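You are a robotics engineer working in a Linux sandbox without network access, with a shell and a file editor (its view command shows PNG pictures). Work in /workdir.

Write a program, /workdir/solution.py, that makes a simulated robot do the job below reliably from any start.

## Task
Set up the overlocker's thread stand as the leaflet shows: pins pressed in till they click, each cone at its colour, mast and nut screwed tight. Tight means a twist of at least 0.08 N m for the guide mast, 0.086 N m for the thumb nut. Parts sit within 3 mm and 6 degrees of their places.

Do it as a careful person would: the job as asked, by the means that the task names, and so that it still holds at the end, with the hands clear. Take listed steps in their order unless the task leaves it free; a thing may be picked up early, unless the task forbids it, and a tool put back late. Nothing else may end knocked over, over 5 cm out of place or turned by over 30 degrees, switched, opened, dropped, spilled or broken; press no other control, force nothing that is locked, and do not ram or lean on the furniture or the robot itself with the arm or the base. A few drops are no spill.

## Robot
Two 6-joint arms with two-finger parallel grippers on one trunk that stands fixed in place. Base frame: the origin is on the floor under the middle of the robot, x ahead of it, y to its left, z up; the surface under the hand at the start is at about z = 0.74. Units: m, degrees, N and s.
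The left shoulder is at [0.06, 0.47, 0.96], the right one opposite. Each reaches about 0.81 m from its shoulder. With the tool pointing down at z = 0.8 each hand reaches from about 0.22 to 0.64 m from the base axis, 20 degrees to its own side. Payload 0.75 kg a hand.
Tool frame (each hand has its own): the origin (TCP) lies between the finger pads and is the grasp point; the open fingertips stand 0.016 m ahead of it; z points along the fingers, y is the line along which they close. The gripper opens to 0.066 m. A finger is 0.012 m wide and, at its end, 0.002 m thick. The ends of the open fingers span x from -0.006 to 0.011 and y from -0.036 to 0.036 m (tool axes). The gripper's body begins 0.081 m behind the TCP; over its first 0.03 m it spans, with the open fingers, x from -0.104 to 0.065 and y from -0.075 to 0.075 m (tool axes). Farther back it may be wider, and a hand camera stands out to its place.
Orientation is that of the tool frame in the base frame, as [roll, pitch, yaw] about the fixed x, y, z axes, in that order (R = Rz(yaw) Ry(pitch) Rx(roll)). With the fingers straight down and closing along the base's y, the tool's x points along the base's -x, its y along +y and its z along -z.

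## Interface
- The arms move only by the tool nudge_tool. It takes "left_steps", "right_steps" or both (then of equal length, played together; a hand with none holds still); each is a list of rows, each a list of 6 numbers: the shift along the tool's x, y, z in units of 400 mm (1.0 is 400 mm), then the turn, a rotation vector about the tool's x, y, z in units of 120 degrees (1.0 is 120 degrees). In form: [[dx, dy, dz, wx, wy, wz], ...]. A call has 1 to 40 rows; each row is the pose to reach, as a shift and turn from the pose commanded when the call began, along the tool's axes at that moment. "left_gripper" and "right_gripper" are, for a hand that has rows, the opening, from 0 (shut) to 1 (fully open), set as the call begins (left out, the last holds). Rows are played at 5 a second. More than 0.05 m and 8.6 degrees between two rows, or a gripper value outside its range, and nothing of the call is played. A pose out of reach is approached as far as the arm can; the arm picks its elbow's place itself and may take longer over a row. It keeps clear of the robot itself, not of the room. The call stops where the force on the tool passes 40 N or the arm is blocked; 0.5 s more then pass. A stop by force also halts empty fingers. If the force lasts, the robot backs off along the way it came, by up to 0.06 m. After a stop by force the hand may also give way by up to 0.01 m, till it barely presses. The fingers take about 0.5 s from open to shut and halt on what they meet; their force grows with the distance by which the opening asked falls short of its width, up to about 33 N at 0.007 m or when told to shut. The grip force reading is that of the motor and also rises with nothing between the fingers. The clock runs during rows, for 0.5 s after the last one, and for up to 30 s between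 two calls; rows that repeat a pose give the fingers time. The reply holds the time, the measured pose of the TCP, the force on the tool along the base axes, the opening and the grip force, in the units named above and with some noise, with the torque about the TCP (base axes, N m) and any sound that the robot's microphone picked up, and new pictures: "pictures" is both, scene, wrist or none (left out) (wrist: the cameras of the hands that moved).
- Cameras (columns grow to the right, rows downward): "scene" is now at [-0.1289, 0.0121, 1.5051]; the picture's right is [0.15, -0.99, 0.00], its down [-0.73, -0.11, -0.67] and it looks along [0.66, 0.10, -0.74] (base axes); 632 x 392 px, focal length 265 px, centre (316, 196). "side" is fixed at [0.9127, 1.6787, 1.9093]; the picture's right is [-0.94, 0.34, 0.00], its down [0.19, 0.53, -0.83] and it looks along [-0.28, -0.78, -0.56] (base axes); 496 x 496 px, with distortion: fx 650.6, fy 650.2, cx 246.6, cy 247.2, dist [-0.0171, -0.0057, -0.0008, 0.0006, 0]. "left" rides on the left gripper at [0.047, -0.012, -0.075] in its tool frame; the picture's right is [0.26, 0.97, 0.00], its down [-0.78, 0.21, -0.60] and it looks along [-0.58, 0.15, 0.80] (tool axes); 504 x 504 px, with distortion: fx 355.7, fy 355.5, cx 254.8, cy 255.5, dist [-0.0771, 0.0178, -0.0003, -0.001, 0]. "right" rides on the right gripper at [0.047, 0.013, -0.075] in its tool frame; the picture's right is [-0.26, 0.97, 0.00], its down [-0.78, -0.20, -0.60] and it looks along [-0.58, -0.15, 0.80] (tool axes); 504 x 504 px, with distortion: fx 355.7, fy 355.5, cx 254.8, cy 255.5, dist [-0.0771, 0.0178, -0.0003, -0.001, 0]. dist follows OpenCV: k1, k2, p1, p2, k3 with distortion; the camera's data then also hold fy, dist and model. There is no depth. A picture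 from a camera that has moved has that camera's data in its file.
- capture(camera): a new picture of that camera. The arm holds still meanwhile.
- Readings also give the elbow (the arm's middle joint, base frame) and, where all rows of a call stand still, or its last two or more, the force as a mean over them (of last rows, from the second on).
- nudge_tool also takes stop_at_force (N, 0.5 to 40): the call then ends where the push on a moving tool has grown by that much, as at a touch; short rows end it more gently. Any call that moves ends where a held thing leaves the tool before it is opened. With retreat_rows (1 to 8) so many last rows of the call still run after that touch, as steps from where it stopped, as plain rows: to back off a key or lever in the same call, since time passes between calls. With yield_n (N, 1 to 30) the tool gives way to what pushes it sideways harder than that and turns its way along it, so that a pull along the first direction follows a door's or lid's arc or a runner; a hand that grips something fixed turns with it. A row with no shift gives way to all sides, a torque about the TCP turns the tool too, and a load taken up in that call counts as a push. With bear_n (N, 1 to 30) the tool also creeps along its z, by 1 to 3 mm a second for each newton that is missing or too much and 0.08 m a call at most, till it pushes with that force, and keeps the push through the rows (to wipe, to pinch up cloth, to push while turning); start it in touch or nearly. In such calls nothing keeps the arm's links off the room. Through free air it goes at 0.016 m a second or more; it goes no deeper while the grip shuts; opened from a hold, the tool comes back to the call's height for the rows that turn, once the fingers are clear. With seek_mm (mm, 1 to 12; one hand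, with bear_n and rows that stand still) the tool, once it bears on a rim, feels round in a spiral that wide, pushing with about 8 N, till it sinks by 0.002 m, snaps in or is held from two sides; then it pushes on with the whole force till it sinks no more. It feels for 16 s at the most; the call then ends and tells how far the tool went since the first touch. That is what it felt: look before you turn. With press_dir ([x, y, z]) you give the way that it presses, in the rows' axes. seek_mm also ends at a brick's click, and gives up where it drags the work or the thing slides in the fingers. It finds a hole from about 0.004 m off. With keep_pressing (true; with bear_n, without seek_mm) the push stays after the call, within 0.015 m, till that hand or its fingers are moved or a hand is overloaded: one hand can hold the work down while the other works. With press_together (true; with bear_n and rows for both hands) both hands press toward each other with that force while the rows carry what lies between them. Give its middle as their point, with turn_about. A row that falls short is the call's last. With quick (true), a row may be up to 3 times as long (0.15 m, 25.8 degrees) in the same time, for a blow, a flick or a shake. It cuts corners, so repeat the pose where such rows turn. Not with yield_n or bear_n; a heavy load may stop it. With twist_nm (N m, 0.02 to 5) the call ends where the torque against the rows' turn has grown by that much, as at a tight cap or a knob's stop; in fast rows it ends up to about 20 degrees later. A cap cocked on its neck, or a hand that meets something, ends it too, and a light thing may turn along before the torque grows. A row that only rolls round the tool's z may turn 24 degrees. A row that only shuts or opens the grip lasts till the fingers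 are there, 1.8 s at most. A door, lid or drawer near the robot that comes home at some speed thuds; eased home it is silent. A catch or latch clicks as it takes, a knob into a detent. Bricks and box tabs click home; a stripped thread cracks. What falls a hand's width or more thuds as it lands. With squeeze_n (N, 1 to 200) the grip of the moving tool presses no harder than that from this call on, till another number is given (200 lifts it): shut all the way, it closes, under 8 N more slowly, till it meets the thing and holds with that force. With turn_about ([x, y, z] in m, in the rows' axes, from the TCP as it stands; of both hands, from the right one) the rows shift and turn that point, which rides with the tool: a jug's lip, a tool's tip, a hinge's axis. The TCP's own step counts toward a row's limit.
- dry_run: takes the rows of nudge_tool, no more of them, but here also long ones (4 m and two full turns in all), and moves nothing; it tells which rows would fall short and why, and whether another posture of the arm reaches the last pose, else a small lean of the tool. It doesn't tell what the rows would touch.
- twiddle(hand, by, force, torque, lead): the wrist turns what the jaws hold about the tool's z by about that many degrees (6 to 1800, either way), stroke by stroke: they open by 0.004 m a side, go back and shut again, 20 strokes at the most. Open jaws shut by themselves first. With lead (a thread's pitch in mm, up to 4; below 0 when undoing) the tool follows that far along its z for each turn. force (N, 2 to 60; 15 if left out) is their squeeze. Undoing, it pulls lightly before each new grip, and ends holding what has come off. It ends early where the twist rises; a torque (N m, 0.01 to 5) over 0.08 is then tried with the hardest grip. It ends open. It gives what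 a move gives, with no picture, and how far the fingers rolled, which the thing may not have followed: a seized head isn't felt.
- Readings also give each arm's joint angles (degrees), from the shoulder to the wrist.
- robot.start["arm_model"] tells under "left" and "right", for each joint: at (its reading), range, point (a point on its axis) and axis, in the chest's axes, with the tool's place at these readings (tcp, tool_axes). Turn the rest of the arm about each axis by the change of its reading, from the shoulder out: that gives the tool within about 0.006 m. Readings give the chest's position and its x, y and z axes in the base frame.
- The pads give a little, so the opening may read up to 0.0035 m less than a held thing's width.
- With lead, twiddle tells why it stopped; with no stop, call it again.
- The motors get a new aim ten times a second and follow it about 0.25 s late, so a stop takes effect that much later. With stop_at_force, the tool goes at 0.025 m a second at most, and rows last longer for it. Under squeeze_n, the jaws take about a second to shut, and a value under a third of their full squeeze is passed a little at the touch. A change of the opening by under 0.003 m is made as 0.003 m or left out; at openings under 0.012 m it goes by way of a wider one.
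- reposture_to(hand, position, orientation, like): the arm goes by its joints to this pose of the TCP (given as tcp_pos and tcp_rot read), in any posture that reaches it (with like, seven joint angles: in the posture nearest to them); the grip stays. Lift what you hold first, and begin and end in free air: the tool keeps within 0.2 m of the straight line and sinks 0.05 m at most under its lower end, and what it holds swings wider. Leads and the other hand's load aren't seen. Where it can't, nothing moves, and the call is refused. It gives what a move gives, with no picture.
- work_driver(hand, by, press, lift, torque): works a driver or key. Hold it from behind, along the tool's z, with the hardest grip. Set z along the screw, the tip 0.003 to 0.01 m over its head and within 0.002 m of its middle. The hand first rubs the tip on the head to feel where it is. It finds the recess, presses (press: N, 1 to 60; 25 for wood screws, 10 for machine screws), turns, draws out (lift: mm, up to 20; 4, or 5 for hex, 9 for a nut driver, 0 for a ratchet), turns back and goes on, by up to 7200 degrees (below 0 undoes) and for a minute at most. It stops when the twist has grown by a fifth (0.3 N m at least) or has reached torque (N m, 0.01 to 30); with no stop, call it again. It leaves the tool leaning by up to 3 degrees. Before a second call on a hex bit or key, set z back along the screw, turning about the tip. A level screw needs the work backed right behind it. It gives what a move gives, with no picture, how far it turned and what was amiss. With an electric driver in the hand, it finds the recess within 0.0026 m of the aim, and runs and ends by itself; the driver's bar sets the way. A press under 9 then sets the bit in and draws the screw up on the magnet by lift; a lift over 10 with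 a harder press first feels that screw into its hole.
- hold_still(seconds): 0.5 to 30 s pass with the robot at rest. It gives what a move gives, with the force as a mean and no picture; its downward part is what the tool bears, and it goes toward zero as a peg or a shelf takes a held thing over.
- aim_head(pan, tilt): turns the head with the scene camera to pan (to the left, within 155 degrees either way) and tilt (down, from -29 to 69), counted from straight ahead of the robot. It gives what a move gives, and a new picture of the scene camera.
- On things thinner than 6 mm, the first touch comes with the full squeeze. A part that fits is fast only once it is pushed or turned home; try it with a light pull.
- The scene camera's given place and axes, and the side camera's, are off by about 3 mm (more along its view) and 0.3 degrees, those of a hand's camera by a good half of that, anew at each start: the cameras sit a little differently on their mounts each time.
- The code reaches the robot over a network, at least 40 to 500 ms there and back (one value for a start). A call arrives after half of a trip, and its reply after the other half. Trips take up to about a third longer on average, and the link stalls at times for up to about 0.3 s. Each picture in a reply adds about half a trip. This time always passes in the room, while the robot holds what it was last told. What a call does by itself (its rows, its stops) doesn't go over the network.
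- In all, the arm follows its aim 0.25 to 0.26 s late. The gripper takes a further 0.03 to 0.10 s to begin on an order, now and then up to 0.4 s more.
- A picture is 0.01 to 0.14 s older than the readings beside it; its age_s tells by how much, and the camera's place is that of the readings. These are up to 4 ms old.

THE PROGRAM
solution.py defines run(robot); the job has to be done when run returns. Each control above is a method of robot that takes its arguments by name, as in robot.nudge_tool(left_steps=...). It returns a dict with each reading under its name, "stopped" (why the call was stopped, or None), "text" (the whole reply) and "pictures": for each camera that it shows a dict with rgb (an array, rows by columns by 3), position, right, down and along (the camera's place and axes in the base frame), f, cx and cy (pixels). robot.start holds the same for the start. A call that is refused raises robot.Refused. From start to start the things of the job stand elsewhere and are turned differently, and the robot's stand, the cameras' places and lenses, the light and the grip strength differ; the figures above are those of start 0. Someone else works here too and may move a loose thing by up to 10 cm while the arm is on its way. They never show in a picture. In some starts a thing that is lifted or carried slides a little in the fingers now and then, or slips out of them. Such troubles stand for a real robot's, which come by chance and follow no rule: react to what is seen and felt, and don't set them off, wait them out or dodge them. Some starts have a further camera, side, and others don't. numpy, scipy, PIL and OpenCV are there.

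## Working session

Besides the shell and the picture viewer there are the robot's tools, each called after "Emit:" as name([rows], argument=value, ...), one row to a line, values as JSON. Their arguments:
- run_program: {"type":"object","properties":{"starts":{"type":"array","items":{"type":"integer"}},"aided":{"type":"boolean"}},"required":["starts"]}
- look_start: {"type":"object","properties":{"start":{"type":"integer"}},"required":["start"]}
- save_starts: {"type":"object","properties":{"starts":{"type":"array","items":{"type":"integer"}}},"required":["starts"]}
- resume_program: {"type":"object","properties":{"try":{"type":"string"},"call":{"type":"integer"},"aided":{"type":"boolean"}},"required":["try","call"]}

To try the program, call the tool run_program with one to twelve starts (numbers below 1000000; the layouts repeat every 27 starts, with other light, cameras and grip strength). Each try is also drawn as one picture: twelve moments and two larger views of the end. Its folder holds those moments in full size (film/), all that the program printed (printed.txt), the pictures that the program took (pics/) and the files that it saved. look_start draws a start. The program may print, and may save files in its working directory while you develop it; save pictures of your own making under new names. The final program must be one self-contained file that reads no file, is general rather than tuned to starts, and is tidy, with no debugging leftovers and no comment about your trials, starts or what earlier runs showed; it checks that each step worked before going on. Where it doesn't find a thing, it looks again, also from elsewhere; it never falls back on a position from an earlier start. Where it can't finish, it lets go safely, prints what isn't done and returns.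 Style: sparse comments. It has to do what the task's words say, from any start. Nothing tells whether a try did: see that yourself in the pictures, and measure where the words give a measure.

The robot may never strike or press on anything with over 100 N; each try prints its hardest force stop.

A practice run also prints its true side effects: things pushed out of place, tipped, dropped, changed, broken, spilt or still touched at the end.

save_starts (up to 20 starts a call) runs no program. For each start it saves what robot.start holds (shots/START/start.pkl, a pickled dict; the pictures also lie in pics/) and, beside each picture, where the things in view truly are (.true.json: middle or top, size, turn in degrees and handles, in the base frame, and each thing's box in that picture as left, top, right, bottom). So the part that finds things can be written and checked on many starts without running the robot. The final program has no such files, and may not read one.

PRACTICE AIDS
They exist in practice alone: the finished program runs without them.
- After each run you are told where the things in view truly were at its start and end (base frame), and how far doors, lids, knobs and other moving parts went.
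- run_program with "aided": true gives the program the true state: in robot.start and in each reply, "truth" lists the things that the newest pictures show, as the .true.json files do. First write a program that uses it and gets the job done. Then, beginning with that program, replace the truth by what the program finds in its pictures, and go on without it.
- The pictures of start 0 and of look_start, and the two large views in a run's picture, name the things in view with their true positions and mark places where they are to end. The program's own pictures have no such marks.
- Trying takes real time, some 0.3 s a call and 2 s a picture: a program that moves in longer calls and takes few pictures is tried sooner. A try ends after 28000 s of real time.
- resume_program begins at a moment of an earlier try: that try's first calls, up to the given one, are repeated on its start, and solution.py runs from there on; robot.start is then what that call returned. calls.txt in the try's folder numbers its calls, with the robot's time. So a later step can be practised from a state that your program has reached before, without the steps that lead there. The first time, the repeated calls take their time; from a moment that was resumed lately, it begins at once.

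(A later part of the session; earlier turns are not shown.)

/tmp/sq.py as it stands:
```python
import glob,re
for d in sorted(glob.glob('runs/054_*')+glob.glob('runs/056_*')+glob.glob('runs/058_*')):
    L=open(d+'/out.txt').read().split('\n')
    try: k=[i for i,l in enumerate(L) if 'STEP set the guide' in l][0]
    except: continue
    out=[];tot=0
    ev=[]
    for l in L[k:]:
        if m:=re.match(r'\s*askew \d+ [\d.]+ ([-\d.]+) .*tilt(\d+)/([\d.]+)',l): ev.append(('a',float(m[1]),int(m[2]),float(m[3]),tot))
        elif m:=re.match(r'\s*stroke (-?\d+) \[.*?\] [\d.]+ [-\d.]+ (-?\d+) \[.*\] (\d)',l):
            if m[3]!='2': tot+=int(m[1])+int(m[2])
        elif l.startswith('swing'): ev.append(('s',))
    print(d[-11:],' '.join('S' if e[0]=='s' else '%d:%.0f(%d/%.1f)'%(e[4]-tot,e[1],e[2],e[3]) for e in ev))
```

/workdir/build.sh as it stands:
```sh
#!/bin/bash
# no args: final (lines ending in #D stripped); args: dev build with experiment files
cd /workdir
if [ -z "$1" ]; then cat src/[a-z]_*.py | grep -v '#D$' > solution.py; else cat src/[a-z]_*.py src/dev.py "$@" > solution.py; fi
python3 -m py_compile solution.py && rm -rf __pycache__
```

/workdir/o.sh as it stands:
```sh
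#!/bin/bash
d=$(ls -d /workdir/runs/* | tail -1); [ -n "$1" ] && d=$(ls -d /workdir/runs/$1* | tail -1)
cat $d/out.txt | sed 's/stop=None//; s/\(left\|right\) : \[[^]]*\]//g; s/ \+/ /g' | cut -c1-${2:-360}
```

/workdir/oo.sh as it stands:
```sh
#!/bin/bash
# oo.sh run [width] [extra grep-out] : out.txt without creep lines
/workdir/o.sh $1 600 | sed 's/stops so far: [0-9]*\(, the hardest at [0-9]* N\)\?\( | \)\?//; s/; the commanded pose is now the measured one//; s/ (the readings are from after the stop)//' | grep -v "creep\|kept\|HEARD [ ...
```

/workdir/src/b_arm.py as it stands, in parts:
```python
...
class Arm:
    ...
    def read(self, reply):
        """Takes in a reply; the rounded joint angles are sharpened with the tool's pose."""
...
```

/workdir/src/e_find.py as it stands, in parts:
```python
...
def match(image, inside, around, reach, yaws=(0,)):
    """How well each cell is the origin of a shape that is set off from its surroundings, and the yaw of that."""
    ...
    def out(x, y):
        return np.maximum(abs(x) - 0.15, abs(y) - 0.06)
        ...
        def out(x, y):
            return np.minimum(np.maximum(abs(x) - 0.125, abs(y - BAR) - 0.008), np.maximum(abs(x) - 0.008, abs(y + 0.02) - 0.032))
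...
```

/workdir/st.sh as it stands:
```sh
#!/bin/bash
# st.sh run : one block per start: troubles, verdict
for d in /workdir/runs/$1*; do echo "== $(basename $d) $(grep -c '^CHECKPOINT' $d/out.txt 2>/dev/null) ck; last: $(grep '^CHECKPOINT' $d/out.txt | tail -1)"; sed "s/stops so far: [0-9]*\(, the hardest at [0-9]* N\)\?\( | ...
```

Emit:
run_program(starts=[76,77,78,79,80,81,82,83], aided=true)

```text
start 76: the program ran to its end; ended at 2195 s after 954 calls; force stops 0; side effects: none; picture: runs/060_start76/film.png
truly, at the start (base frame, m): stand base middle [0.365, 0.005, 0.756], turned -88.0 degrees; cone holder middle [0.556, 0.221, 0.757], turned -99.0 degrees; overlock cone middle [0.494, -0.342, 0.792], turned -118.0 degrees; cone holder middle [0.563, -0.005, 0.757], turned -84.0 degrees; overlock cone middle [0.377, -0.247, 0.792], turned 140.0 degrees; cone holder middle [0.55, 0.112, 0.757], turned 162.0 degrees; overlock cone middle [0.364, -0.383, 0.792], turned 111.0 degrees; cone holder middle [0.244, -0.283, 0.757], turned 168.0 degrees; overlock cone middle [0.475, -0.212, 0.792], turned 20.0 degrees; thread guide middle [0.289, 0.314, 0.754], turned 79.0 degrees; spool pin middle [0.45, 0.428, 0.791], turned -90.0 degrees; spool pin middle [0.45, 0.388, 0.791], turned -90.0 degrees; spool pin middle [0.45, 0.348, 0.791], turned -90.0 degrees; spool pin middle [0.45, 0.308, 0.791], turned -90.0 degrees; guide mast middle [0.45, 0.26, 0.858], turned -90.0 degrees; thumb nut middle [0.224, -0.192, 0.75], turned 148.0 degrees
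truly, at the end (base frame, m): stand base middle [0.28, -0.032, 0.756], turned -109.0 degrees; overlock cone middle [0.299, 0.075, 0.814], turned -35.0 degrees; overlock cone middle [0.277, 0.008, 0.814], turned 150.0 degrees; cone holder middle [0.3, 0.075, 0.775], turned 150.0 degrees; overlock cone middle [0.254, -0.06, 0.814], turned -118.0 degrees; overlock cone middle [0.231, -0.127, 0.814], turned 56.0 degrees; thread guide middle [0.295, -0.038, 0.964], turned -108.0 degrees; guide mast middle [0.32, -0.046, 0.87], turned -4.0 degrees; thumb nut middle [0.32, -0.046, 0.98], turned -37.0 degrees; guide rest middle [0.298, 0.316, 0.746], turned -84.0 degrees; pin block middle [0.449, 0.34, 0.754], turned -90.0 degrees

start 77: the program ran to its end; ended at 2673 s after 1080 calls; force stops 0; side effects: none; picture: runs/060_start77/film.png
truly, at the start (base frame, m): stand base middle [0.553, -0.05, 0.756], turned 89.0 degrees; cone holder middle [0.309, 0.182, 0.757], turned 142.0 degrees; overlock cone middle [0.608, -0.448, 0.792], turned 161.0 degrees; cone holder middle [0.346, 0.013, 0.757], turned 19.0 degrees; overlock cone middle [0.42, -0.332, 0.792], turned -109.0 degrees; cone holder middle [0.302, -0.345, 0.757], turned -99.0 degrees; overlock cone middle [0.506, -0.44, 0.792], turned -31.0 degrees; cone holder middle [0.398, -0.143, 0.757], turned -62.0 degrees; overlock cone middle [0.553, -0.336, 0.792], turned -21.0 degrees; thread guide middle [0.442, 0.266, 0.753], turned 89.0 degrees; spool pin middle [0.635, 0.345, 0.791], turned -85.0 degrees; spool pin middle [0.638, 0.305, 0.791], turned -85.0 degrees; spool pin middle [0.642, 0.265, 0.791], turned -85.0 degrees; spool pin middle [0.645, 0.225, 0.791], turned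 -85.0 degrees; guide mast middle [0.649, 0.177, 0.858], turned -85.0 degrees; thumb nut middle [0.31, -0.231, 0.75], turned 109.0 degrees
truly, at the end (base frame, m): stand base middle [0.345, 0.017, 0.756], turned 71.0 degrees; cone holder middle [0.396, 0.114, 0.775], turned 95.0 degrees; overlock cone middle [0.325, -0.089, 0.814], turned -140.0 degrees; overlock cone middle [0.348, -0.021, 0.814], turned -164.0 degrees; overlock cone middle [0.372, 0.046, 0.814], turned -26.0 degrees; overlock cone middle [0.396, 0.114, 0.814], turned 159.0 degrees; thread guide middle [0.331, 0.023, 0.964], turned 72.0 degrees; guide mast middle [0.306, 0.031, 0.87], turned -99.0 degrees; thumb nut middle [0.306, 0.031, 0.98], turned -67.0 degrees; guide rest middle [0.448, 0.258, 0.746], turned -104.0 degrees

start 78: the program ran to its end; ended at 2528 s after 1033 calls; force stops 0; side effects: none; picture: runs/060_start78/film.png
truly, at the start (base frame, m): stand base middle [0.49, 0.103, 0.756], turned -93.0 degrees; cone holder middle [0.65, 0.036, 0.757], turned -62.0 degrees; overlock cone middle [0.679, -0.223, 0.792], turned -53.0 degrees; cone holder middle [0.356, 0.088, 0.757], turned -172.0 degrees; overlock cone middle [0.406, -0.14, 0.792], turned -16.0 degrees; cone holder middle [0.367, 0.2, 0.757], turned -103.0 degrees; overlock cone middle [0.462, -0.286, 0.792], turned 5.0 degrees; cone holder middle [0.559, -0.326, 0.757], turned 80.0 degrees; overlock cone middle [0.634, -0.094, 0.792], turned 120.0 degrees; thread guide middle [0.47, 0.454, 0.758], turned -74.0 degrees; spool pin middle [0.652, 0.447, 0.791], turned -97.0 degrees; spool pin middle [0.647, 0.407, 0.791], turned -97.0 degrees; spool pin middle [0.642, 0.368, 0.791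], turned -97.0 degrees; spool pin middle [0.637, 0.328, 0.791], turned -97.0 degrees; guide mast middle [0.631, 0.28, 0.858], turned -97.0 degrees; thumb nut middle [0.367, -0.232, 0.75], turned -125.0 degrees
truly, at the end (base frame, m): stand base middle [0.398, 0.146, 0.756], turned -70.0 degrees; overlock cone middle [0.346, 0.241, 0.814], turned -117.0 degrees; overlock cone middle [0.371, 0.174, 0.814], turned 122.0 degrees; overlock cone middle [0.395, 0.107, 0.814], turned 164.0 degrees; overlock cone middle [0.42, 0.04, 0.814], turned 151.0 degrees; thread guide middle [0.412, 0.152, 0.964], turned -68.0 degrees; guide mast middle [0.437, 0.161, 0.87], turned -131.0 degrees; thumb nut middle [0.437, 0.161, 0.98], turned 10.0 degrees; guide rest middle [0.464, 0.452, 0.746], turned -74.0 degrees

start 79: the program ran to its end; ended at 2106 s after 936 calls; force stops 0; side effects: none; picture: runs/060_start79/film.png
truly, at the start (base frame, m): stand base middle [0.37, 0.131, 0.756], turned -92.0 degrees; cone holder middle [0.216, 0.343, 0.757], turned 134.0 degrees; overlock cone middle [0.471, -0.226, 0.792], turned -124.0 degrees; cone holder middle [0.514, 0.205, 0.757], turned 18.0 degrees; overlock cone middle [0.425, -0.119, 0.792], turned -96.0 degrees; cone holder middle [0.236, 0.143, 0.757], turned 143.0 degrees; overlock cone middle [0.335, -0.295, 0.792], turned -170.0 degrees; cone holder middle [0.251, -0.028, 0.757], turned -85.0 degrees; overlock cone middle [0.55, -0.108, 0.792], turned 133.0 degrees; thread guide middle [0.343, 0.437, 0.758], turned -87.0 degrees; spool pin middle [0.522, 0.546, 0.791], turned -100.0 degrees; spool pin middle [0.515, 0.506, 0.791], turned -100.0 degrees; spool pin middle [0.508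, 0.467, 0.791], turned -100.0 degrees; spool pin middle [0.501, 0.427, 0.791], turned -100.0 degrees; guide mast middle [0.493, 0.38, 0.858], turned -100.0 degrees; thumb nut middle [0.252, -0.13, 0.75], turned 57.0 degrees
truly, at the end (base frame, m): stand base middle [0.37, 0.131, 0.756], turned -92.0 degrees; cone holder middle [0.35, 0.024, 0.775], turned -53.0 degrees; overlock cone middle [0.356, 0.239, 0.814], turned -46.0 degrees; overlock cone middle [0.355, 0.166, 0.814], turned -19.0 degrees; overlock cone middle [0.354, 0.096, 0.814], turned -10.0 degrees; overlock cone middle [0.351, 0.024, 0.814], turned 160.0 degrees; thread guide middle [0.385, 0.131, 0.964], turned -93.0 degrees; guide mast middle [0.412, 0.13, 0.87], turned 84.0 degrees; thumb nut middle [0.412, 0.13, 0.98], turned 133.0 degrees; guide rest middle [0.336, 0.436, 0.746], turned -87.0 degrees; pin block middle [0.507, 0.459, 0.754], turned -100.0 degrees

start 80: the program ran to its end; ended at 2789 s after 1066 calls; force stops 0; side effects: none; picture: runs/060_start80/film.png
truly, at the start (base frame, m): stand base middle [0.491, 0.017, 0.756], turned -15.0 degrees; cone holder middle [0.317, 0.261, 0.757], turned -169.0 degrees; overlock cone middle [0.592, -0.349, 0.792], turned 66.0 degrees; cone holder middle [0.266, 0.028, 0.757], turned 33.0 degrees; overlock cone middle [0.348, -0.257, 0.792], turned -71.0 degrees; cone holder middle [0.273, -0.123, 0.757], turned 81.0 degrees; overlock cone middle [0.416, -0.381, 0.792], turned 15.0 degrees; cone holder middle [0.465, -0.166, 0.757], turned 88.0 degrees; overlock cone middle [0.577, -0.15, 0.792], turned -102.0 degrees; thread guide middle [0.443, 0.319, 0.758], turned -81.0 degrees; spool pin middle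 [0.564, 0.363, 0.791], turned -76.0 degrees; spool pin middle [0.573, 0.324, 0.791], turned -76.0 degrees; spool pin middle [0.583, 0.285, 0.791], turned -76.0 degrees; spool pin middle [0.592, 0.246, 0.791], turned -76.0 degrees; guide mast middle [0.604, 0.2, 0.858], turned -76.0 degrees; thumb nut middle [0.255, -0.258, 0.75], turned -168.0 degrees
truly, at the end (base frame, m): stand base middle [0.418, 0.093, 0.756], turned -1.0 degrees; cone holder middle [0.382, 0.077, 0.775], turned 60.0 degrees; overlock cone middle [0.31, 0.079, 0.814], turned 103.0 degrees; cone holder middle [0.525, 0.075, 0.775], turned -40.0 degrees; overlock cone middle [0.381, 0.077, 0.814], turned 180.0 degrees; cone holder middle [0.454, 0.076, 0.775], turned -39.0 degrees; overlock cone middle [0.453, 0.076, 0.814], turned 101.0 degrees; cone holder middle [0.31, 0.079, 0.775], turned 98.0 degrees; overlock cone middle [0.526, 0.075, 0.814], turned -9.0 degrees; thread guide middle [0.418, 0.108, 0.964], turned -1.0 degrees; guide mast middle [0.419, 0.135, 0.87], turned -77.0 degrees; thumb nut middle [0.419, 0.135, 0.98], turned 15.0 degrees; guide rest middle [0.436, 0.318, 0.746], turned -81.0 degrees

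start 81: the program ran to its end; ended at 2535 s after 1023 calls; force stops 0; side effects: none; picture: runs/060_start81/film.png
truly, at the start (base frame, m): stand base middle [0.416, 0.091, 0.756], turned -89.0 degrees; cone holder middle [0.255, 0.361, 0.757], turned 75.0 degrees; overlock cone middle [0.638, -0.231, 0.792], turned 67.0 degrees; cone holder middle [0.59, 0.125, 0.757], turned -62.0 degrees; overlock cone middle [0.37, -0.193, 0.792], turned -140.0 degrees; cone holder middle [0.271, 0.171, 0.757], turned -123.0 degrees; overlock cone middle [0.393, -0.352, 0.792], turned 162.0 degrees; cone holder middle [0.264, -0.054, 0.757], turned 76.0 degrees; overlock cone middle [0.516, -0.202, 0.792], turned 60.0 degrees; thread guide middle [0.368, 0.443, 0.753], turned -85.0 degrees; spool pin middle [0.52, 0.47, 0.791], turned -62.0 degrees; spool pin middle [0.539, 0.435, 0.791], turned -62.0 degrees; spool pin middle [0.557, 0.399, 0.791], turned -62.0 degrees; spool pin middle [0.576, 0.364, 0.791], turned -62.0 degrees; guide mast middle [0.598, 0.322, 0.858], turned -62.0 degrees; thumb nut middle [0.274, -0.198, 0.75], turned 167.0 degrees
truly, at the end (base frame, m): stand base middle [0.379, 0.129, 0.756], turned -79.0 degrees; cone holder middle [0.383, 0.02, 0.775], turned -112.0 degrees; overlock cone middle [0.343, 0.233, 0.814], turned 137.0 degrees; cone holder middle [0.343, 0.232, 0.775], turned -154.0 degrees; overlock cone middle [0.356, 0.16, 0.814], turned 0.0 degrees; overlock cone middle [0.369, 0.09, 0.814], turned 67.0 degrees; overlock cone middle [0.382, 0.02, 0.814], turned 76.0 degrees; thread guide middle [0.394, 0.132, 0.964], turned -80.0 degrees; guide mast middle [0.42, 0.136, 0.87], turned -94.0 degrees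; thumb nut middle [0.42, 0.136, 0.98], turned -58.0 degrees; guide rest middle [0.361, 0.386, 0.746], turned -99.0 degrees

start 82: the program ran to its end; ended at 2460 s after 1063 calls; force stops 0; side effects: none; picture: runs/060_start82/film.png
truly, at the start (base frame, m): stand base middle [0.428, -0.122, 0.756], turned -91.0 degrees; cone holder middle [0.574, -0.199, 0.757], turned 100.0 degrees; overlock cone middle [0.531, -0.491, 0.792], turned -144.0 degrees; cone holder middle [0.284, -0.03, 0.757], turned -166.0 degrees; overlock cone middle [0.455, -0.369, 0.792], turned -57.0 degrees; cone holder middle [0.302, -0.125, 0.757], turned 108.0 degrees; overlock cone middle [0.383, -0.548, 0.792], turned 65.0 degrees; cone holder middle [0.308, -0.402, 0.757], turned -150.0 degrees; overlock cone middle [0.62, -0.362, 0.792], turned 145.0 degrees; thread guide middle [0.289, 0.304, 0.746], turned 85.0 degrees; spool pin middle [0.582, 0.167, 0.791], turned -89.0 degrees; spool pin middle [0.583, 0.127, 0.791], turned -89.0 degrees; spool pin middle [0.584, 0.087, 0.791], turned -89.0 degrees; spool pin middle [0.585, 0.047, 0.791], turned -89.0 degrees; guide mast middle [0.586, -0.001, 0.858], turned -89.0 degrees; thumb nut middle [0.32, -0.251, 0.75], turned 74.0 degrees
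truly, at the end (base frame, m): stand base middle [0.293, -0.05, 0.756], turned -77.0 degrees; overlock cone middle [0.254, 0.053, 0.814], turned -77.0 degrees; overlock cone middle [0.269, -0.018, 0.814], turned 34.0 degrees; overlock cone middle [0.283, -0.089, 0.814], turned 48.0 degrees; overlock cone middle [0.302, -0.158, 0.814], turned -159.0 degrees; thread guide middle [0.308, -0.047, 0.964], turned -76.0 degrees; guide mast middle [0.334, -0.041, 0.87], turned -54.0 degrees; thumb nut middle [0.334, -0.041, 0.98], turned -163.0 degrees

start 83: the program ran to its end; ended at 2309 s after 986 calls; force stops 0; side effects: none; picture: runs/060_start83/film.png
truly, at the start (base frame, m): stand base middle [0.546, 0.117, 0.756], turned 1.0 degrees; cone holder middle [0.309, 0.183, 0.757], turned -66.0 degrees; overlock cone middle [0.557, -0.254, 0.792], turned -2.0 degrees; cone holder middle [0.302, 0.294, 0.757], turned -120.0 degrees; overlock cone middle [0.452, -0.088, 0.792], turned -154.0 degrees; cone holder middle [0.317, 0.048, 0.757], turned -85.0 degrees; overlock cone middle [0.404, -0.199, 0.792], turned -122.0 degrees; cone holder middle [0.359, -0.068, 0.757], turned -152.0 degrees; overlock cone middle [0.574, -0.112, 0.792], turned 113.0 degrees; thread guide middle [0.43, 0.435, 0.758], turned -79.0 degrees; spool pin middle [0.629, 0.417, 0.791], turned -81.0 degrees; spool pin middle [0.635, 0.378, 0.791], turned -81.0 degrees; spool pin middle [0.642, 0.339, 0.791], turned -81.0 degrees; spool pin middle [0.648, 0.299, 0.791], turned -81.0 degrees; guide mast middle [0.656, 0.252, 0.858], turned -81.0 degrees; thumb nut middle [0.31, -0.205, 0.75], turned 143.0 degrees
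truly, at the end (base frame, m): stand base middle [0.439, 0.103, 0.756], turned 17.0 degrees; overlock cone middle [0.341, 0.057, 0.814], turned 39.0 degrees; overlock cone middle [0.41, 0.079, 0.814], turned -52.0 degrees; cone holder middle [0.547, 0.119, 0.775], turned -65.0 degrees; overlock cone middle [0.478, 0.098, 0.814], turned -7.0 degrees; overlock cone middle [0.548, 0.12, 0.814], turned 95.0 degrees; thread guide middle [0.435, 0.118, 0.964], turned 19.0 degrees; guide mast middle [0.427, 0.143, 0.87], turned -124.0 degrees; thumb nut middle [0.427, 0.143, 0.98], turned 166.0 degrees; guide rest middle [0.423, 0.434, 0.746], turned -79.0 degrees
```

```bash
cd /workdir && ./st.sh 060 200 10; sed -i "s/sorted(glob.glob('runs\/054_\*')+glob.glob('runs\/056_\*')+glob.glob('runs\/058_\*'))/sorted(glob.glob('runs\/'+sys.argv[1]+'_*'))/; s/import glob,re/import glob,re,sys/; s/STEP set the guide/STEP screw the nut/" /tmp/sq.py; cp /tmp/sq.py tools/sq.py; python3 tools/sq.py 060; cp -r src bak/src_060
```

```text
== 060_start76 20 ck; last: CHECKPOINT nutT 949 2190.1
    HEARD 583 heard: thud | stopped in row 10 (right hand): the held thing left the tool
TROUBLE put cone 3 of 4 in its place : the red cone has slipped out of the fingers @ mount/thread/bring/move/follow/play/<genexpr>/send 584
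DONE 2190.1
JUDGE h0,0,0/0 h-1,-0,0/0 h0,0,0/0 h-0,1,0/0 m0,0,0/0 c1,-1,-0/0 c-1,0,-0/0 c-1,1,-0/0 c-2,1,-0/0 p-0,1,1/0 p-0,0,0/0 p0,-0,0/0 p0,0,1/0 g1,1,-0/0y1 n0,0,-0/0
== 060_start77 20 ck; last: CHECKPOINT nutT 1073 2663.8
TROUBLE put holder 1 of 4 in its place : the holder is not where it was @ mount/fetch/pick/grasp 439
DONE 2663.8
JUDGE h0,-1,0/0 h0,-0,0/0 h0,0,0/0 h0,0,0/0 m1,-1,0/0 c1,0,-0/0 c1,1,-0/0 c0,-0,-0/0 c0,-1,-0/0 p0,-0,0/0 p0,-1,0/0 p0,0,0/0 p0,-0,0/0 g1,0,-0/0y1 n1,-1,-0/0
== 060_start78 20 ck; last: CHECKPOINT nutT 1028 2522.8
TROUBLE put holder 3 of 4 in its place : the holder is not where it was @ mount/fetch/set_aside/pick/grasp 436
DONE 2522.8
JUDGE h-1,1,0/0 h-1,-0,0/0 h-0,1,0/0 h1,-1,0/0 m-1,-0,0/0 c1,-0,-0/0 c0,0,-0/0 c-0,-0,-0/0 c-1,0,-0/0 p-0,-0,0/0 p-1,1,0/0 p-0,-1,1/0 p0,-1,0/0 g-1,0,-0/0y2 n-1,-0,-0/0
== 060_start79 20 ck; last: CHECKPOINT nutT 931 2101.8
TROUBLE put cone 2 of 4 in its place : the green cone is not where it was @ mount/fetch/pick/grasp 527
DONE 2101.8
JUDGE h-0,-0,0/0 h1,-0,0/0 h1,-2,0/0 h1,0,0/0 m-0,0,0/0 c1,-2,-0/0 c2,-0,-0/0 c-0,1,-0/0 c-0,1,-0/0 p1,-0,1/0 p1,-1,0/0 p1,-1,0/0 p1,-0,0/0 g-1,-0,-0/0y-1 n-0,0,-0/0
== 060_start80 21 ck; last: CHECKPOINT nutT 1061 2782.6
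TROUBLE put holder 2 of 4 in its place : the holder is not where it was @ mount/fetch/pick/grasp 430
    HEARD 633 stopped in row 4 (right hand): the held thing left the tool
TROUBLE put cone 2 of 4 in its place : the red cone has slipped out of the fingers @ mount/thread/bring/move/follow/play/<genexpr>/send 634
DONE 2782.6
JUDGE h0,-1,0/0 h-1,-0,0/0 h0,-0,0/0 h0,0,0/0 m0,0,0/0 c0,0,-0/0 c-1,-1,-0/0 c-1,-0,-0/0 c0,-0,-0/0 p0,0,0/0 p0,-1,0/0 p0,-0,0/0 p0,-0,0/0 g-0,-0,-0/0y0 n0,0,-0/0
== 060_start81 20 ck; last: CHECKPOINT nutT 1018 2529.7
    HEARD 525 stopped in row 7 (right hand): the held thing left the tool
TROUBLE put cone 1 of 4 in its place : the yellow cone has slipped out of the fingers @ mount/fetch/set_aside/pick/line/follow/play/<genexpr>/send 526
DONE 2529.7
JUDGE h-0,-1,0/0 h0,0,0/0 h1,-0,0/0 h0,1,0/0 m1,-0,0/0 c-1,1,-0/0 c1,-1,-0/0 c0,-1,-0/0 c-0,-2,-0/0 p0,0,0/0 p0,-0,0/0 p1,-0,0/0 p-0,-1,0/0 g-0,0,-0/0y-1 n1,-0,-0/0
== 060_start82 19 ck; last: CHECKPOINT nutT 1056 2451.0
DONE 2451.0
JUDGE h0,-1,0/0 h0,-0,0/0 h-0,-0,0/0 h0,-1,0/0 m0,-0,0/0 c-1,1,-0/0 c-1,-0,-0/0 c-0,-3,-0/0 c-1,0,-0/0 p1,-0,1/0 p0,-0,0/0 p0,-1,0/0 p0,-1,0/0 g0,0,-0/0y1 n0,-0,-0/0
== 060_start83 19 ck; last: CHECKPOINT nutT 981 2304.8
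DONE 2304.8
JUDGE h1,-1,0/0 h1,-0,0/0 h-0,-0,0/0 h1,-0,0/0 m0,-0,0/0 c1,1,-0/0 c1,2,-0/0 c-0,-0,-0/0 c1,0,-0/0 p1,-0,0/0 p1,-0,0/0 p0,-1,1/0 p0,1,1/0 g1,1,-0/0y2 n0,-0,-0/0
060_start76 -2194:1(6/5.0) -1863:1(6/5.6) -1448:1(6/5.0) -1113:1(6/5.7) -685:-3(5/4.4) -441:-22(3/2.7) S -441:2(3/2.5) -244:1(2/1.7) -46:0(0/0.1) 0:1(0/1.3)
060_start77 -2192:0(6/5.7) -1758:0(6/5.1) -1407:0(6/5.3) -1030:1(6/5.1) -686:-7(5/3.9) -489:-23(3/2.5) S -489:2(3/2.4) -291:1(2/0.6) -93:-0(0/0.1) S -93:1(0/0.1) 0:1(0/0.4)
060_start78 -2155:-1(7/4.7) -1866:-1(7/5.8) -1419:-1(7/5.8) -975:-1(7/5.9) -521:-25(4/2.3) S -521:1(4/2.7) -323:1(2/1.6) -125:1(1/0.3) 0:1(0/0.7)
060_start79 -2188:1(7/5.9) -1730:1(7/4.3) -1488:2(7/4.9) -1168:2(7/5.2) -805:0(5/4.4) -552:-22(4/1.4) S -552:1(4/3.9) -354:1(2/1.8) -156:0(1/0.4) 0:-2(0/1.0)
060_start80 -2186:0(6/6.1) -1719:0(6/5.8) -1275:0(6/6.0) -808:-1(5/5.4) -427:-22(3/2.5) S -427:2(3/3.2) -230:1(1/0.6) -32:1(0/0.4) 0:-0(0/0.3)
060_start81 -2444:-0(6/4.9) -2130:-0(6/4.4) -1880:-0(6/6.0) -1412:-0(6/4.8) -1106:-1(6/4.7) -815:-2(6/4.6) -533:-23(4/2.6) S -533:1(4/3.6) -335:0(2/2.2) -138:0(1/0.7) 0:-1(0/0.3)
060_start82 -2121:-0(7/5.2) -1767:-0(7/5.1) -1419:-0(7/5.2) -1066:-0(7/5.1) -716:-5(5/4.2) -488:-25(3/2.6) S -488:1(3/3.2) -290:-0(2/1.7) S -290:1(2/1.6) -92:0(0/0.1) 0:1(0/0.3)
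060_start83 -2186:0(7/6.1) -1719:0(7/5.9) -1267:0(7/5.9) -810:-2(5/4.8) -511:-24(3/2.6) S -511:2(3/2.7) -313:1(2/1.0) -116:-0(1/0.1) S -116:3(1/1.2) 0:2(0/0.2)
```

```bash
cd /workdir && ls runs/060_start82 | grep -v "^k[0-9]\|^ck_" | tr '\n' ' '; ls runs/060_start82/pics | tail -12 | tr '\n' ' '; du -sh runs; df -h /workdir | tail -1; ./oo.sh 060_start82 200 | sed -n '/STEP put cone 1/,/STEP put guide/p' | grep -v anchor | cut -c1-170
```

```text
calls.txt film film.png out.txt pics printed.txt solution.py 921_left.json 921_left.png 921_right.json 921_right.png 924_right.json 924_right.png 946_right.json 946_right.png 966_right.json 966_right.png 993_right.json 993_right.png 11G	runs
/dev/vda        252G   13G   69G  16% /
STEP put cone 1 of 4 in its place
fetch cone 2 [0.9] 1487.1
pick red cone right tilt 15 (88, (0.73), ([0.19, 0.56, 0.05]), 'T:-0.1,-0.4,z-0.9,tilt0/0.1') 0.9999997
 gripped 0.0445 12.6 [-3.36 0.55 -0.91]
 held 140 0.63 [ 0.61 0.22 -0.16] [-0.09 -0.4 -0.01] T:-0.2,-0.8,z-0.7,tilt3/3.4
 try [ 0.01 -0.47 -5.05] [ -4.2 -10.1 -1.1]
 down [ 1.16 -0.45 1.35] [3.8 4.6 5.6]
 sits red cone 156 0.88 [-1.2 -0.3 1.02] [-0.3 -0.55 -0. ] T:-0.8,-0.3,z-1.0,tilt0/0.6
 left red cone T:-2.5,-0.3,z0.0,tilt0/0.0
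CHECKPOINT cone1 652 1584.2
STEP put cone 2 of 4 in its place
fetch cone 1 [1.6] 1584.2
pick green cone right tilt 35 (89, (0.81), ([0.07, 0.32, 0.1 ]), 'T:-0.6,0.0,z-0.9,tilt0/0.0') 0.9999997
 gripped 0.0446 12.1 [0.2 0. 0.07]
 held 158 0.74 [ 0.7 -0.02 -0.07] [-0.28 -0.07 -0.01] T:-0.0,-1.1,z-1.0,tilt2/1.8
 try [-0.41 -1.17 -5.46] [0.2 5. 2.3]
 down [0.73 0.11 1.46] [1.3 1.6 3. ]
 sits green cone 182 0.85 [-0.36 0.34 0.85] [-0.25 -0.24 0. ] T:-0.7,-0.0,z-0.8,tilt0/0.3
 left green cone T:-1.3,0.5,z0.0,tilt0/0.0
CHECKPOINT cone2 692 1682.7
STEP put cone 3 of 4 in its place
fetch cone 3 [0.3] 1682.7
pick blue cone right tilt 15 (92, (0.75), ([-0.09, 0.14, 0.29]), 'T:-0.4,-0.4,z-1.0,tilt0/0.1') 0.9999997
 gripped 0.0437 12.8 [-1.19 -0.77 -2.13]
 held 149 0.67 [ 0.16 0.48 -0.29] [ 0.24 -0.13 0. ] T:0.0,-0.5,z-0.2,tilt1/1.2
 try [ 0.79 1.22 -3.53] [-6.5 -6.4 0.4]
 down [-0.28 -0.11 1.33] [3. 3. 3.5]
 sits blue cone 191 0.86 [0.65 0.84 0.52] [ 0.06 -0.27 0. ] T:-0.1,0.0,z-0.5,tilt0/0.3
 left blue cone T:0.3,0.8,z0.0,tilt0/0.0
CHECKPOINT cone3 727 1765.4
STEP put cone 4 of 4 in its place
fetch cone 0 [0.3] 1765.4
pick yellow cone right tilt 15 (96, (0.79), ([-0.34, 0.23, 0.57]), 'T:-0.2,0.0,z-1.2,tilt0/0.1') 0.9999997
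 gripped 0.0445 12.8 [-2.51 0.81 -1.88]
 held 145 0.65 [ 0.73 0.9 -0.61] [ 0.36 -0.34 0.01] T:-0.2,-0.5,z-0.6,tilt2/2.4
 try [-0.3 -2.12 -4.71] [ 3.7 9.9 -0.5]
 down [0.29 0.57 1.41] [3.3 7. 3.7]
 sits yellow cone 195 0.87 [0.29 0.95 0.69] [-0.13 -0.17 0. ] T:-0.3,0.3,z-0.7,tilt0/0.2
 left yellow cone T:-0.1,1.4,z0.0,tilt0/0.0
CHECKPOINT cone4 768 1859.5
STEP put guide 1 of 1 in its place
```

```bash
cd /workdir && cat > /tmp/cn.py <<'E'
import glob,re,numpy as np
rows=[]
for d in sorted(glob.glob('runs/054_*')+glob.glob('runs/056_*')+glob.glob('runs/058_*')+glob.glob('runs/060_*')):
    L=open(d+'/out.txt').read().split('\n')
    held=down=sit=None
    for l in L:
        if m:=re.match(r'\s*held \d+ .*T:([-\d.]+),([-\d.]+),z[-\d.]+,tilt(\d+)/([\d.]+)',l): held=[float(x) for x in m.groups()]
        if m:=re.match(r'\s*down \[(.*?)\]',l): down=[float(x) for x in m[1].split()]
        if m:=re.match(r'\s*sits \w+ cone \d+ [\d.]+ \[(.*?)\]',l): sit=[float(x) for x in m[1].split()]
        if m:=re.match(r'\s*left \w+ cone T:([-\d.]+),([-\d.]+)',l):
            e=np.array([float(m[1]),float(m[2])]); rows.append((np.hypot(*e),d[-11:],e,held,down,sit))
r=np.array([x[0] for x in rows]); print(len(r),np.percentile(r,[50,75,90,95,99,100]).round(2))
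for x in sorted(rows,key=lambda x:-x[0])[:14]: print('%.1f'%x[0],x[1],x[2],'held',x[3],'down',x[4],'sit',x[5][:2])
S=np.array([x[5][:2] for x in rows]);E=np.array([x[2] for x in rows]);print('seen',np.percentile(np.hypot(*S.T),[50,75,90,95,99,100]).round(2), 'slope',(S*E).sum()/(S*S).sum(),'resid',(E-S).std(0))
lean=np.array([x[3][3] for x in rows]); print('corr lean',np.corrcoef(lean,r)[0,1]); print([ (a,round(r[(lean>=a)&(lean<a+1)].mean(),2),int(((lean>=a)&(lean<a+1)).sum())) for a in range(4)])
E
python3 /tmp/cn.py
```

```text
128 [1.05 1.42 2.02 2.18 2.49 2.61]
2.6 054_start36 [-0.2 -2.6] held [-0.7, -0.6, 1.0, 0.9] down [-0.44, -1.4, 1.09] sit [0.04, -1.41]
2.5 060_start82 [-2.5 -0.3] held [-0.2, -0.8, 3.0, 3.4] down [1.16, -0.45, 1.35] sit [-1.2, -0.3]
2.4 054_start26 [0.3 2.4] held [0.4, 0.1, 0.0, 0.4] down [-0.34, 0.99, 1.25] sit [0.11, 1.92]
2.3 058_start58 [1.2 2. ] held [0.9, 0.2, 0.0, 0.7] down [0.55, 0.43, 1.36] sit [1.15, 2.02]
2.3 060_start76 [1.3 1.9] held [0.6, 0.2, 0.0, 1.0] down [0.47, 0.93, 1.43] sit [0.97, 1.54]
2.3 054_start30 [1.5 1.7] held [1.1, 0.3, 1.0, 1.0] down [-0.01, 0.18, 1.25] sit [0.44, 1.93]
2.2 054_start24 [1.9 1.1] held [1.0, -0.8, 2.0, 2.6] down [0.86, -0.15, 2.14] sit [1.23, 0.83]
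2.2 054_start17 [-2.  -0.8] held [-0.7, 0.1, 1.0, 0.7] down [0.15, 0.16, 1.43] sit [0.05, -0.19]
2.1 058_start72 [-0.3 -2.1] held [-0.2, -1.0, 1.0, 0.7] down [-0.24, -0.2, 1.02] sit [-0.03, -1.26]
2.1 056_start60 [2.1 0.2] held [0.7, -0.8, 1.0, 0.8] down [0.53, 0.13, 1.41] sit [1.44, 0.72]
2.1 056_start64 [1.1 1.8] held [0.4, 0.3, 0.0, 0.9] down [0.15, 0.36, 1.18] sit [1.42, 1.63]
2.1 054_start17 [1.5 1.4] held [3.4, 2.7, 5.0, 0.2] down [-0.06, -0.3, 1.11] sit [0.51, 1.89]
2.0 054_start19 [ 0.7 -1.9] held [0.0, -0.8, 1.0, 0.6] down [0.25, -1.3, 1.42] sit [0.57, -0.74]
2.0 054_start26 [-0.7  1.9] held [-0.3, 0.9, 0.0, 0.6] down [-0.0, 0.18, 1.5] sit [0.03, 0.64]
seen [0.76 1.17 1.57 1.92 2.17 2.32] slope 0.8769516509749556 resid [0.63470342 0.59559241]
corr lean 0.22887916109717932
[(0, np.float64(1.07), 99), (1, np.float64(1.18), 22), (2, np.float64(1.28), 6), (3, np.float64(2.52), 1)]
```

```bash
cd /workdir && ./build.sh && wc solution.py && python3 tools/unused.py && cat src/c_view.py
```

```text
  2233  14603 113080 solution.py
unused run
attrs never read set()
locals base_rim {'eye'}
locals base_model {'eye'}
longest line 147 lines >140: 10
# ---------------------------------------------------------------- pictures

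class View:
    """A picture, with the pose of its camera worked out from the arm's current calibration."""

    def __init__(self, picture, arm, other):
        self.rgb = picture["rgb"]
        self.K = np.array([[picture["f"], 0, picture["cx"]], [0, picture.get("fy", picture["f"]), picture["cy"]], [0, 0, 1]])
        self.dist = np.array(picture.get("dist", np.zeros(5)), float)
        self.arm, self.q, self.opening = arm, arm.q.copy(), arm.opening
        self.tools = {hand: hand.pose() for hand in (arm, other)}
        self.maps, self.anchored = {}, False
        self.update()

    def update(self):
        self.pose = self.arm.camera(self.q)

    def project(self, points):
        c = (np.asarray(points, float) - self.pose.p) @ self.pose.R
        xy = np.clip(c[..., :2] / np.maximum(c[..., 2:], 1e-3), -1.5, 1.5)
        x, y = xy[..., 0], xy[..., 1]
        r2 = x * x + y * y
        k1, k2, p1, p2, k3 = self.dist
        g = 1 + r2 * (k1 + r2 * (k2 + r2 * k3))
        u = x * g + 2 * p1 * x * y + p2 * (r2 + 2 * x * x)
        v = y * g + p1 * (r2 + 2 * y * y) + 2 * p2 * x * y
        return np.stack([self.K[0, 0] * u + self.K[0, 2], self.K[1, 1] * v + self.K[1, 2]], -1)

    def map(self, kind):
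        image = self.maps[kind] if kind in self.maps else np.ascontiguousarray(MAPS[kind](self), np.float32)
        if kind in ("free", "rgb", "white", "tone", "grain"):
            self.maps[kind] = image
        return image

    def without(self, points, margin):
        """A copy in which all is left out that lies behind the points' outline."""
        view, free = copy(self), self.map("free").copy()
        outline = cv2.convexHull(self.project(points).astype(np.int32))
        cv2.polylines(cv2.fillConvexPoly(free, outline, 0), [outline], True, 0, int(2 * margin * self.K[0, 0] / norm(points[0] - self.pose.p)) + 1)
        view.maps = {"free": free}
        return view

    def carried(self, arm):
        """A copy that has moved with an arm's tool since the picture was taken, and so shows its load where it is now."""
        self.map("free")
        view = copy(self)
        view.pose = arm.pose() @ self.tools[arm].inv() @ self.pose
        return view

    def sample(self, kind, pixels):
        grid = pixels.reshape(-1, 2).astype(np.float32)
        n = len(grid)
        grid = np.resize(grid, (n // 1024 + 1, 1024, 2))
        image = self.map(kind)
        out = cv2.remap(image, grid, None, cv2.INTER_LINEAR, borderValue=0)
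        return out.reshape(grid.shape[0] * 1024, -1)[:n].reshape(pixels.shape[:-1] + image.shape[2:])


def behind_platform(eye, ways):
    """Which of the ways from the eye lead into the platform."""
    return (eye[0] < PLATFORM[0]) & (ways @ cross(PLATFORM - eye, [0, 1, 0]) < 0)


def free_map(view):
    """1 where the picture is not covered by the hand's own fingers or the platform."""
    v, u = np.indices(view.rgb.shape[:2])
    free = np.uint8(~behind_platform(view.pose.p, np.dstack([u, v, np.ones_like(u)]) @ (view.pose.R @ np.linalg.inv(view.K)).T))
    tool = view.arm.pose(view.q)
    for side in (1, -1):
        outline = view.project(tool((FINGER[:12] + [0, view.opening / 2, 0]) * [1, side, 1]))
        border, foot = len(free) * (0.5 + 0.6 * side), view.project(tool([0.02, side * (view.opening / 2 + 0.005), -0.06]))
        outline = np.vstack([outline, foot, [border, outline[8:, 1].min()], [border, 2 * len(free)]])
        cv2.fillConvexPoly(free, cv2.convexHull(outline.round().astype(np.int32)), 0)
    return cv2.erode(free, np.ones((7, 7), np.uint8), borderValue=0)


def table_tones(view):
    pixels = view.project(GRID[35:120:3, 45:-45:3] + UP * TABLE)
    return view.sample("log", pixels)[view.sample("free", pixels) > 0.9]


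def tint_of(tones):
    return tones[..., [0, 2]] - tones[..., 1:2]


def tone_map(view):
    """Redness, blueness and brightness of each pixel against the table's wood."""
    tones, log = table_tones(view), view.map("log")
    wood = tones[norm(tint_of(tones) - view.arm.wood) < 0.07, 1]
    light = np.median(wood) if len(wood) > 20 else 4.9
    return np.dstack([tint_of(log) - view.arm.wood, log[..., 1] - light])


def colour_map(name):
    low, high = np.array(TONES[name], np.float32).T
    return lambda view: np.clip(np.minimum(view.map("tone") - low, high - view.map("tone")).min(2) * 15 + 0.5, 0, 1)


def grain_map(view):
    """The direction of edges as a doubled angle, longer the clearer the edge."""
    dx, dy = (cv2.Sobel(view.map("log"), cv2.CV_32F, *d, scale=0.125) for d in ((1, 0), (0, 1)))
    xx, xy, yy = (dx * dx).sum(2), (dx * dy).sum(2), (dy * dy).sum(2)
    return np.dstack([xx - yy, 2 * xy]) * (view.map("free") / (xx + yy + 0.005))[..., None]


TONES = {
    "yellow": ((-0.3, 0.28), (-5, -0.6), (-1.2, 1)), "green": ((-3, -0.6), (-1, 0.05), (-1.8, 1)),
    "red": ((0.62, 3), (-0.1, 1), (-3, 0.3)), "blue": ((-2, -0.3), (0.58, 2), (-2, 0.5)),
    "nut": ((0.16, 0.6), (-1, 0.03), (-0.7, 0.6)), "holder": ((-0.32, 0.02), (0.08, 0.45), (-3, -0.3)),
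    "plastic": ((-0.38, -0.12), (0.17, 0.48), (0.05, 2)), "wood": ((-0.07, 0.08), (-0.14, 0.1), (-0.8, 0.8)),
    "steel": ((-0.45, -0.05), (0.06, 0.55), (-1.6, 0.1)),
}
MAPS = {
    "free": free_map,
    "rgb": lambda v: cv2.GaussianBlur(v.rgb.astype(np.float32), (0, 0), 0.6),
    "log": lambda v: np.log(v.map("rgb") + 4),
    "white": lambda v: cv2.GaussianBlur(255 * (v.rgb.min(2) / 200) ** 1.6, (0, 0), 0.6),
    "tone": tone_map,
    "grain": lambda v: cv2.GaussianBlur(grain_map(v), (0, 0), 0.8),
    "busy": lambda v: norm(v.map("grain")) > 0.5,
    **{name: colour_map(name) for name in TONES},
}
CELL = 0.004
GRID = np.stack(np.meshgrid(np.arange(0.14, 0.84, CELL), np.arange(-0.68, 0.68, CELL), 0, indexing="ij"), -1)[:, :, 0]


def segment(a, b, n):
    """Points and tangents of an edge. Seen from the camera, the thing lies to the tangent's left."""
    a, b = np.array(a, float), np.array(b, float)
    return np.hstack([a + ((np.arange(n) + 0.5) / n)[:, None] * (b - a), np.tile(unit(b - a), (n, 1))])


def circle(centre, radius, n, way=1):
    a = (np.arange(n) + 0.5) * 2 * np.pi / n
    out = np.c_[np.cos(a), np.sin(a), np.zeros(n)]
    return np.hstack([centre + radius * out, way * cross(UP, out)])


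def find_edges(view, kind, pose, edges, reach):
    """Looks across each edge of a model for the step in the map: pixels, inward normals, strengths."""
    points = pose(edges[:, :3])
    u = view.project(points)
    t = unit(view.project(points + edges[:, 3:] @ pose.R.T * 1e-4) - u)
    n = np.c_[t[:, 1], -t[:, 0]]
    s = np.arange(-reach - 1, reach + 1.1, 0.5)
    line = u[:, None] + s[:, None] * n[:, None]
    values = sum(view.sample(kind, line + k * t[:, None]) for k in (-1, 0, 1)) / 3
    free = view.sample("free", line) > 0.99
    step, s = values[:, 4:] - values[:, :-4], s[2:-2]
    step = (norm(step) if step.ndim == 3 else step) * (free[:, 4:] & free[:, :-4])
    peak = (step[:, 1:-1] >= step[:, :-2]) & (step[:, 1:-1] > step[:, 2:]) & (step[:, :-2] * step[:, 2:] != 0)
    k = np.argmax(peak * step[:, 1:-1] * np.exp(-0.8 * (s[1:-1] / reach) ** 2), 1) + 1
    i = np.arange(len(k))
    a, b, c = step[i, k - 1], step[i, k], step[i, k + 1]
    offset = s[k] + 0.5 * np.clip(0.5 * (a - c) / np.minimum(a - 2 * b + c, -1e-6), -1, 1)
    ground = values[i, k + 2]
    ground = (norm(ground) if ground.ndim == 2 else np.abs(ground)) + 15
    return u + n * offset[:, None], n, np.maximum(b, 0) * peak[i, k - 1] / ground, free[:, len(s) // 2 + 2]


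def search(model, views, pose, changes):
    """The pose, changed by the one of the given shifts and turns under which the model's edges show best."""
    score, count = 0, 1
    for view in views:
        edges = model(pose.inv()(view.pose.p))[1]
        edges = edges[::len(edges) // 100 + 1]
        points = pose(edges[:, :3])
        t = unit(view.project(points + edges[:, 3:] @ pose.R.T * 1e-4) - view.project(points))
        across = np.c_[t[:, 1] ** 2 - t[:, 0] ** 2, -2 * t[:, 0] * t[:, 1]]
        pixels = view.project(points + changes[:, None, :3] + cross(changes[:, None, 3:], points - pose.p))
        score = score + (view.sample("grain", pixels) * across).sum((1, 2))
        count += view.sample("free", pixels).sum(1).max()
    best = changes[np.argmax(score)]
    return pose.moved(best[:3], best[3:]), np.max(score) / count


def lattice(*spans):
    """All combinations of changes; a span is (direction of six numbers, reach, step)."""
    steps = [np.arange(-int(reach / step), int(reach / step) + 1) * step for _, reach, step in spans]
    return np.stack(np.meshgrid(*steps), -1).reshape(-1, len(spans)) @ np.array([s[0] for s in spans], float)


class Fit:
    """Fits a thing's pose to the edges in some views. Spread is the prior's, in shift and turn."""

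    def __init__(self, model, views, pose, spread, reaches=(8, 4, 2.5), faint=0.06):
        prior, spread = pose, np.maximum(spread, 1e-6)
        for reach in reaches:
            found = []
            for view in views:
                kind, edges = model(pose.inv()(view.pose.p))
                pixels, normals, strength, shown = find_edges(view, kind, pose, edges, reach)
                found.append((view, edges[shown, :3], pixels[shown], normals[shown], strength[shown]))
            trust = np.concatenate([np.clip(f[4] / faint - 1, 0, 1) for f in found])
            for scale in (reach / 2, reach / 3, reach / 4, reach / 5):
                miss, J = self.misses(found, pose)
                scale = max(scale, 0.6)
                w = trust / (1 + (miss / scale) ** 2) ** 2
                self.info = J.T @ (J * w[:, None])
                pull = (2 * scale / spread) ** 2
                d = np.linalg.solve(self.info + np.diag(pull), pull * pose.to(prior) - J.T @ (w * miss))
                pose = pose.moved(d[:3], d[3:])
        miss = self.misses(found, pose)[0]
        good = (np.abs(miss) < 1) & (trust > 0.3)
        self.pose, self.count, self.share = pose, int(good.sum()), good.sum() / max(len(good), 1)
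        self.doubt = np.sqrt(np.diag(np.linalg.inv(self.info + np.diag(1 / spread ** 2))))  #D

    @staticmethod
    def misses(found, pose):
        misses, rows = [], []
        for view, local, pixels, normals, _ in found:
            points = pose(local)
            u = view.project(points[None] + np.vstack([np.zeros(3), np.eye(3) * 1e-5])[:, None])
            along = (u * normals).sum(-1)
            slope = (along[1:] - along[0]).T / 1e-5
            misses.append(along[0] - (pixels * normals).sum(-1))
            rows.append(np.hstack([slope, cross(points - pose.p, slope)]))
        return np.concatenate(misses), np.vstack(rows)
```

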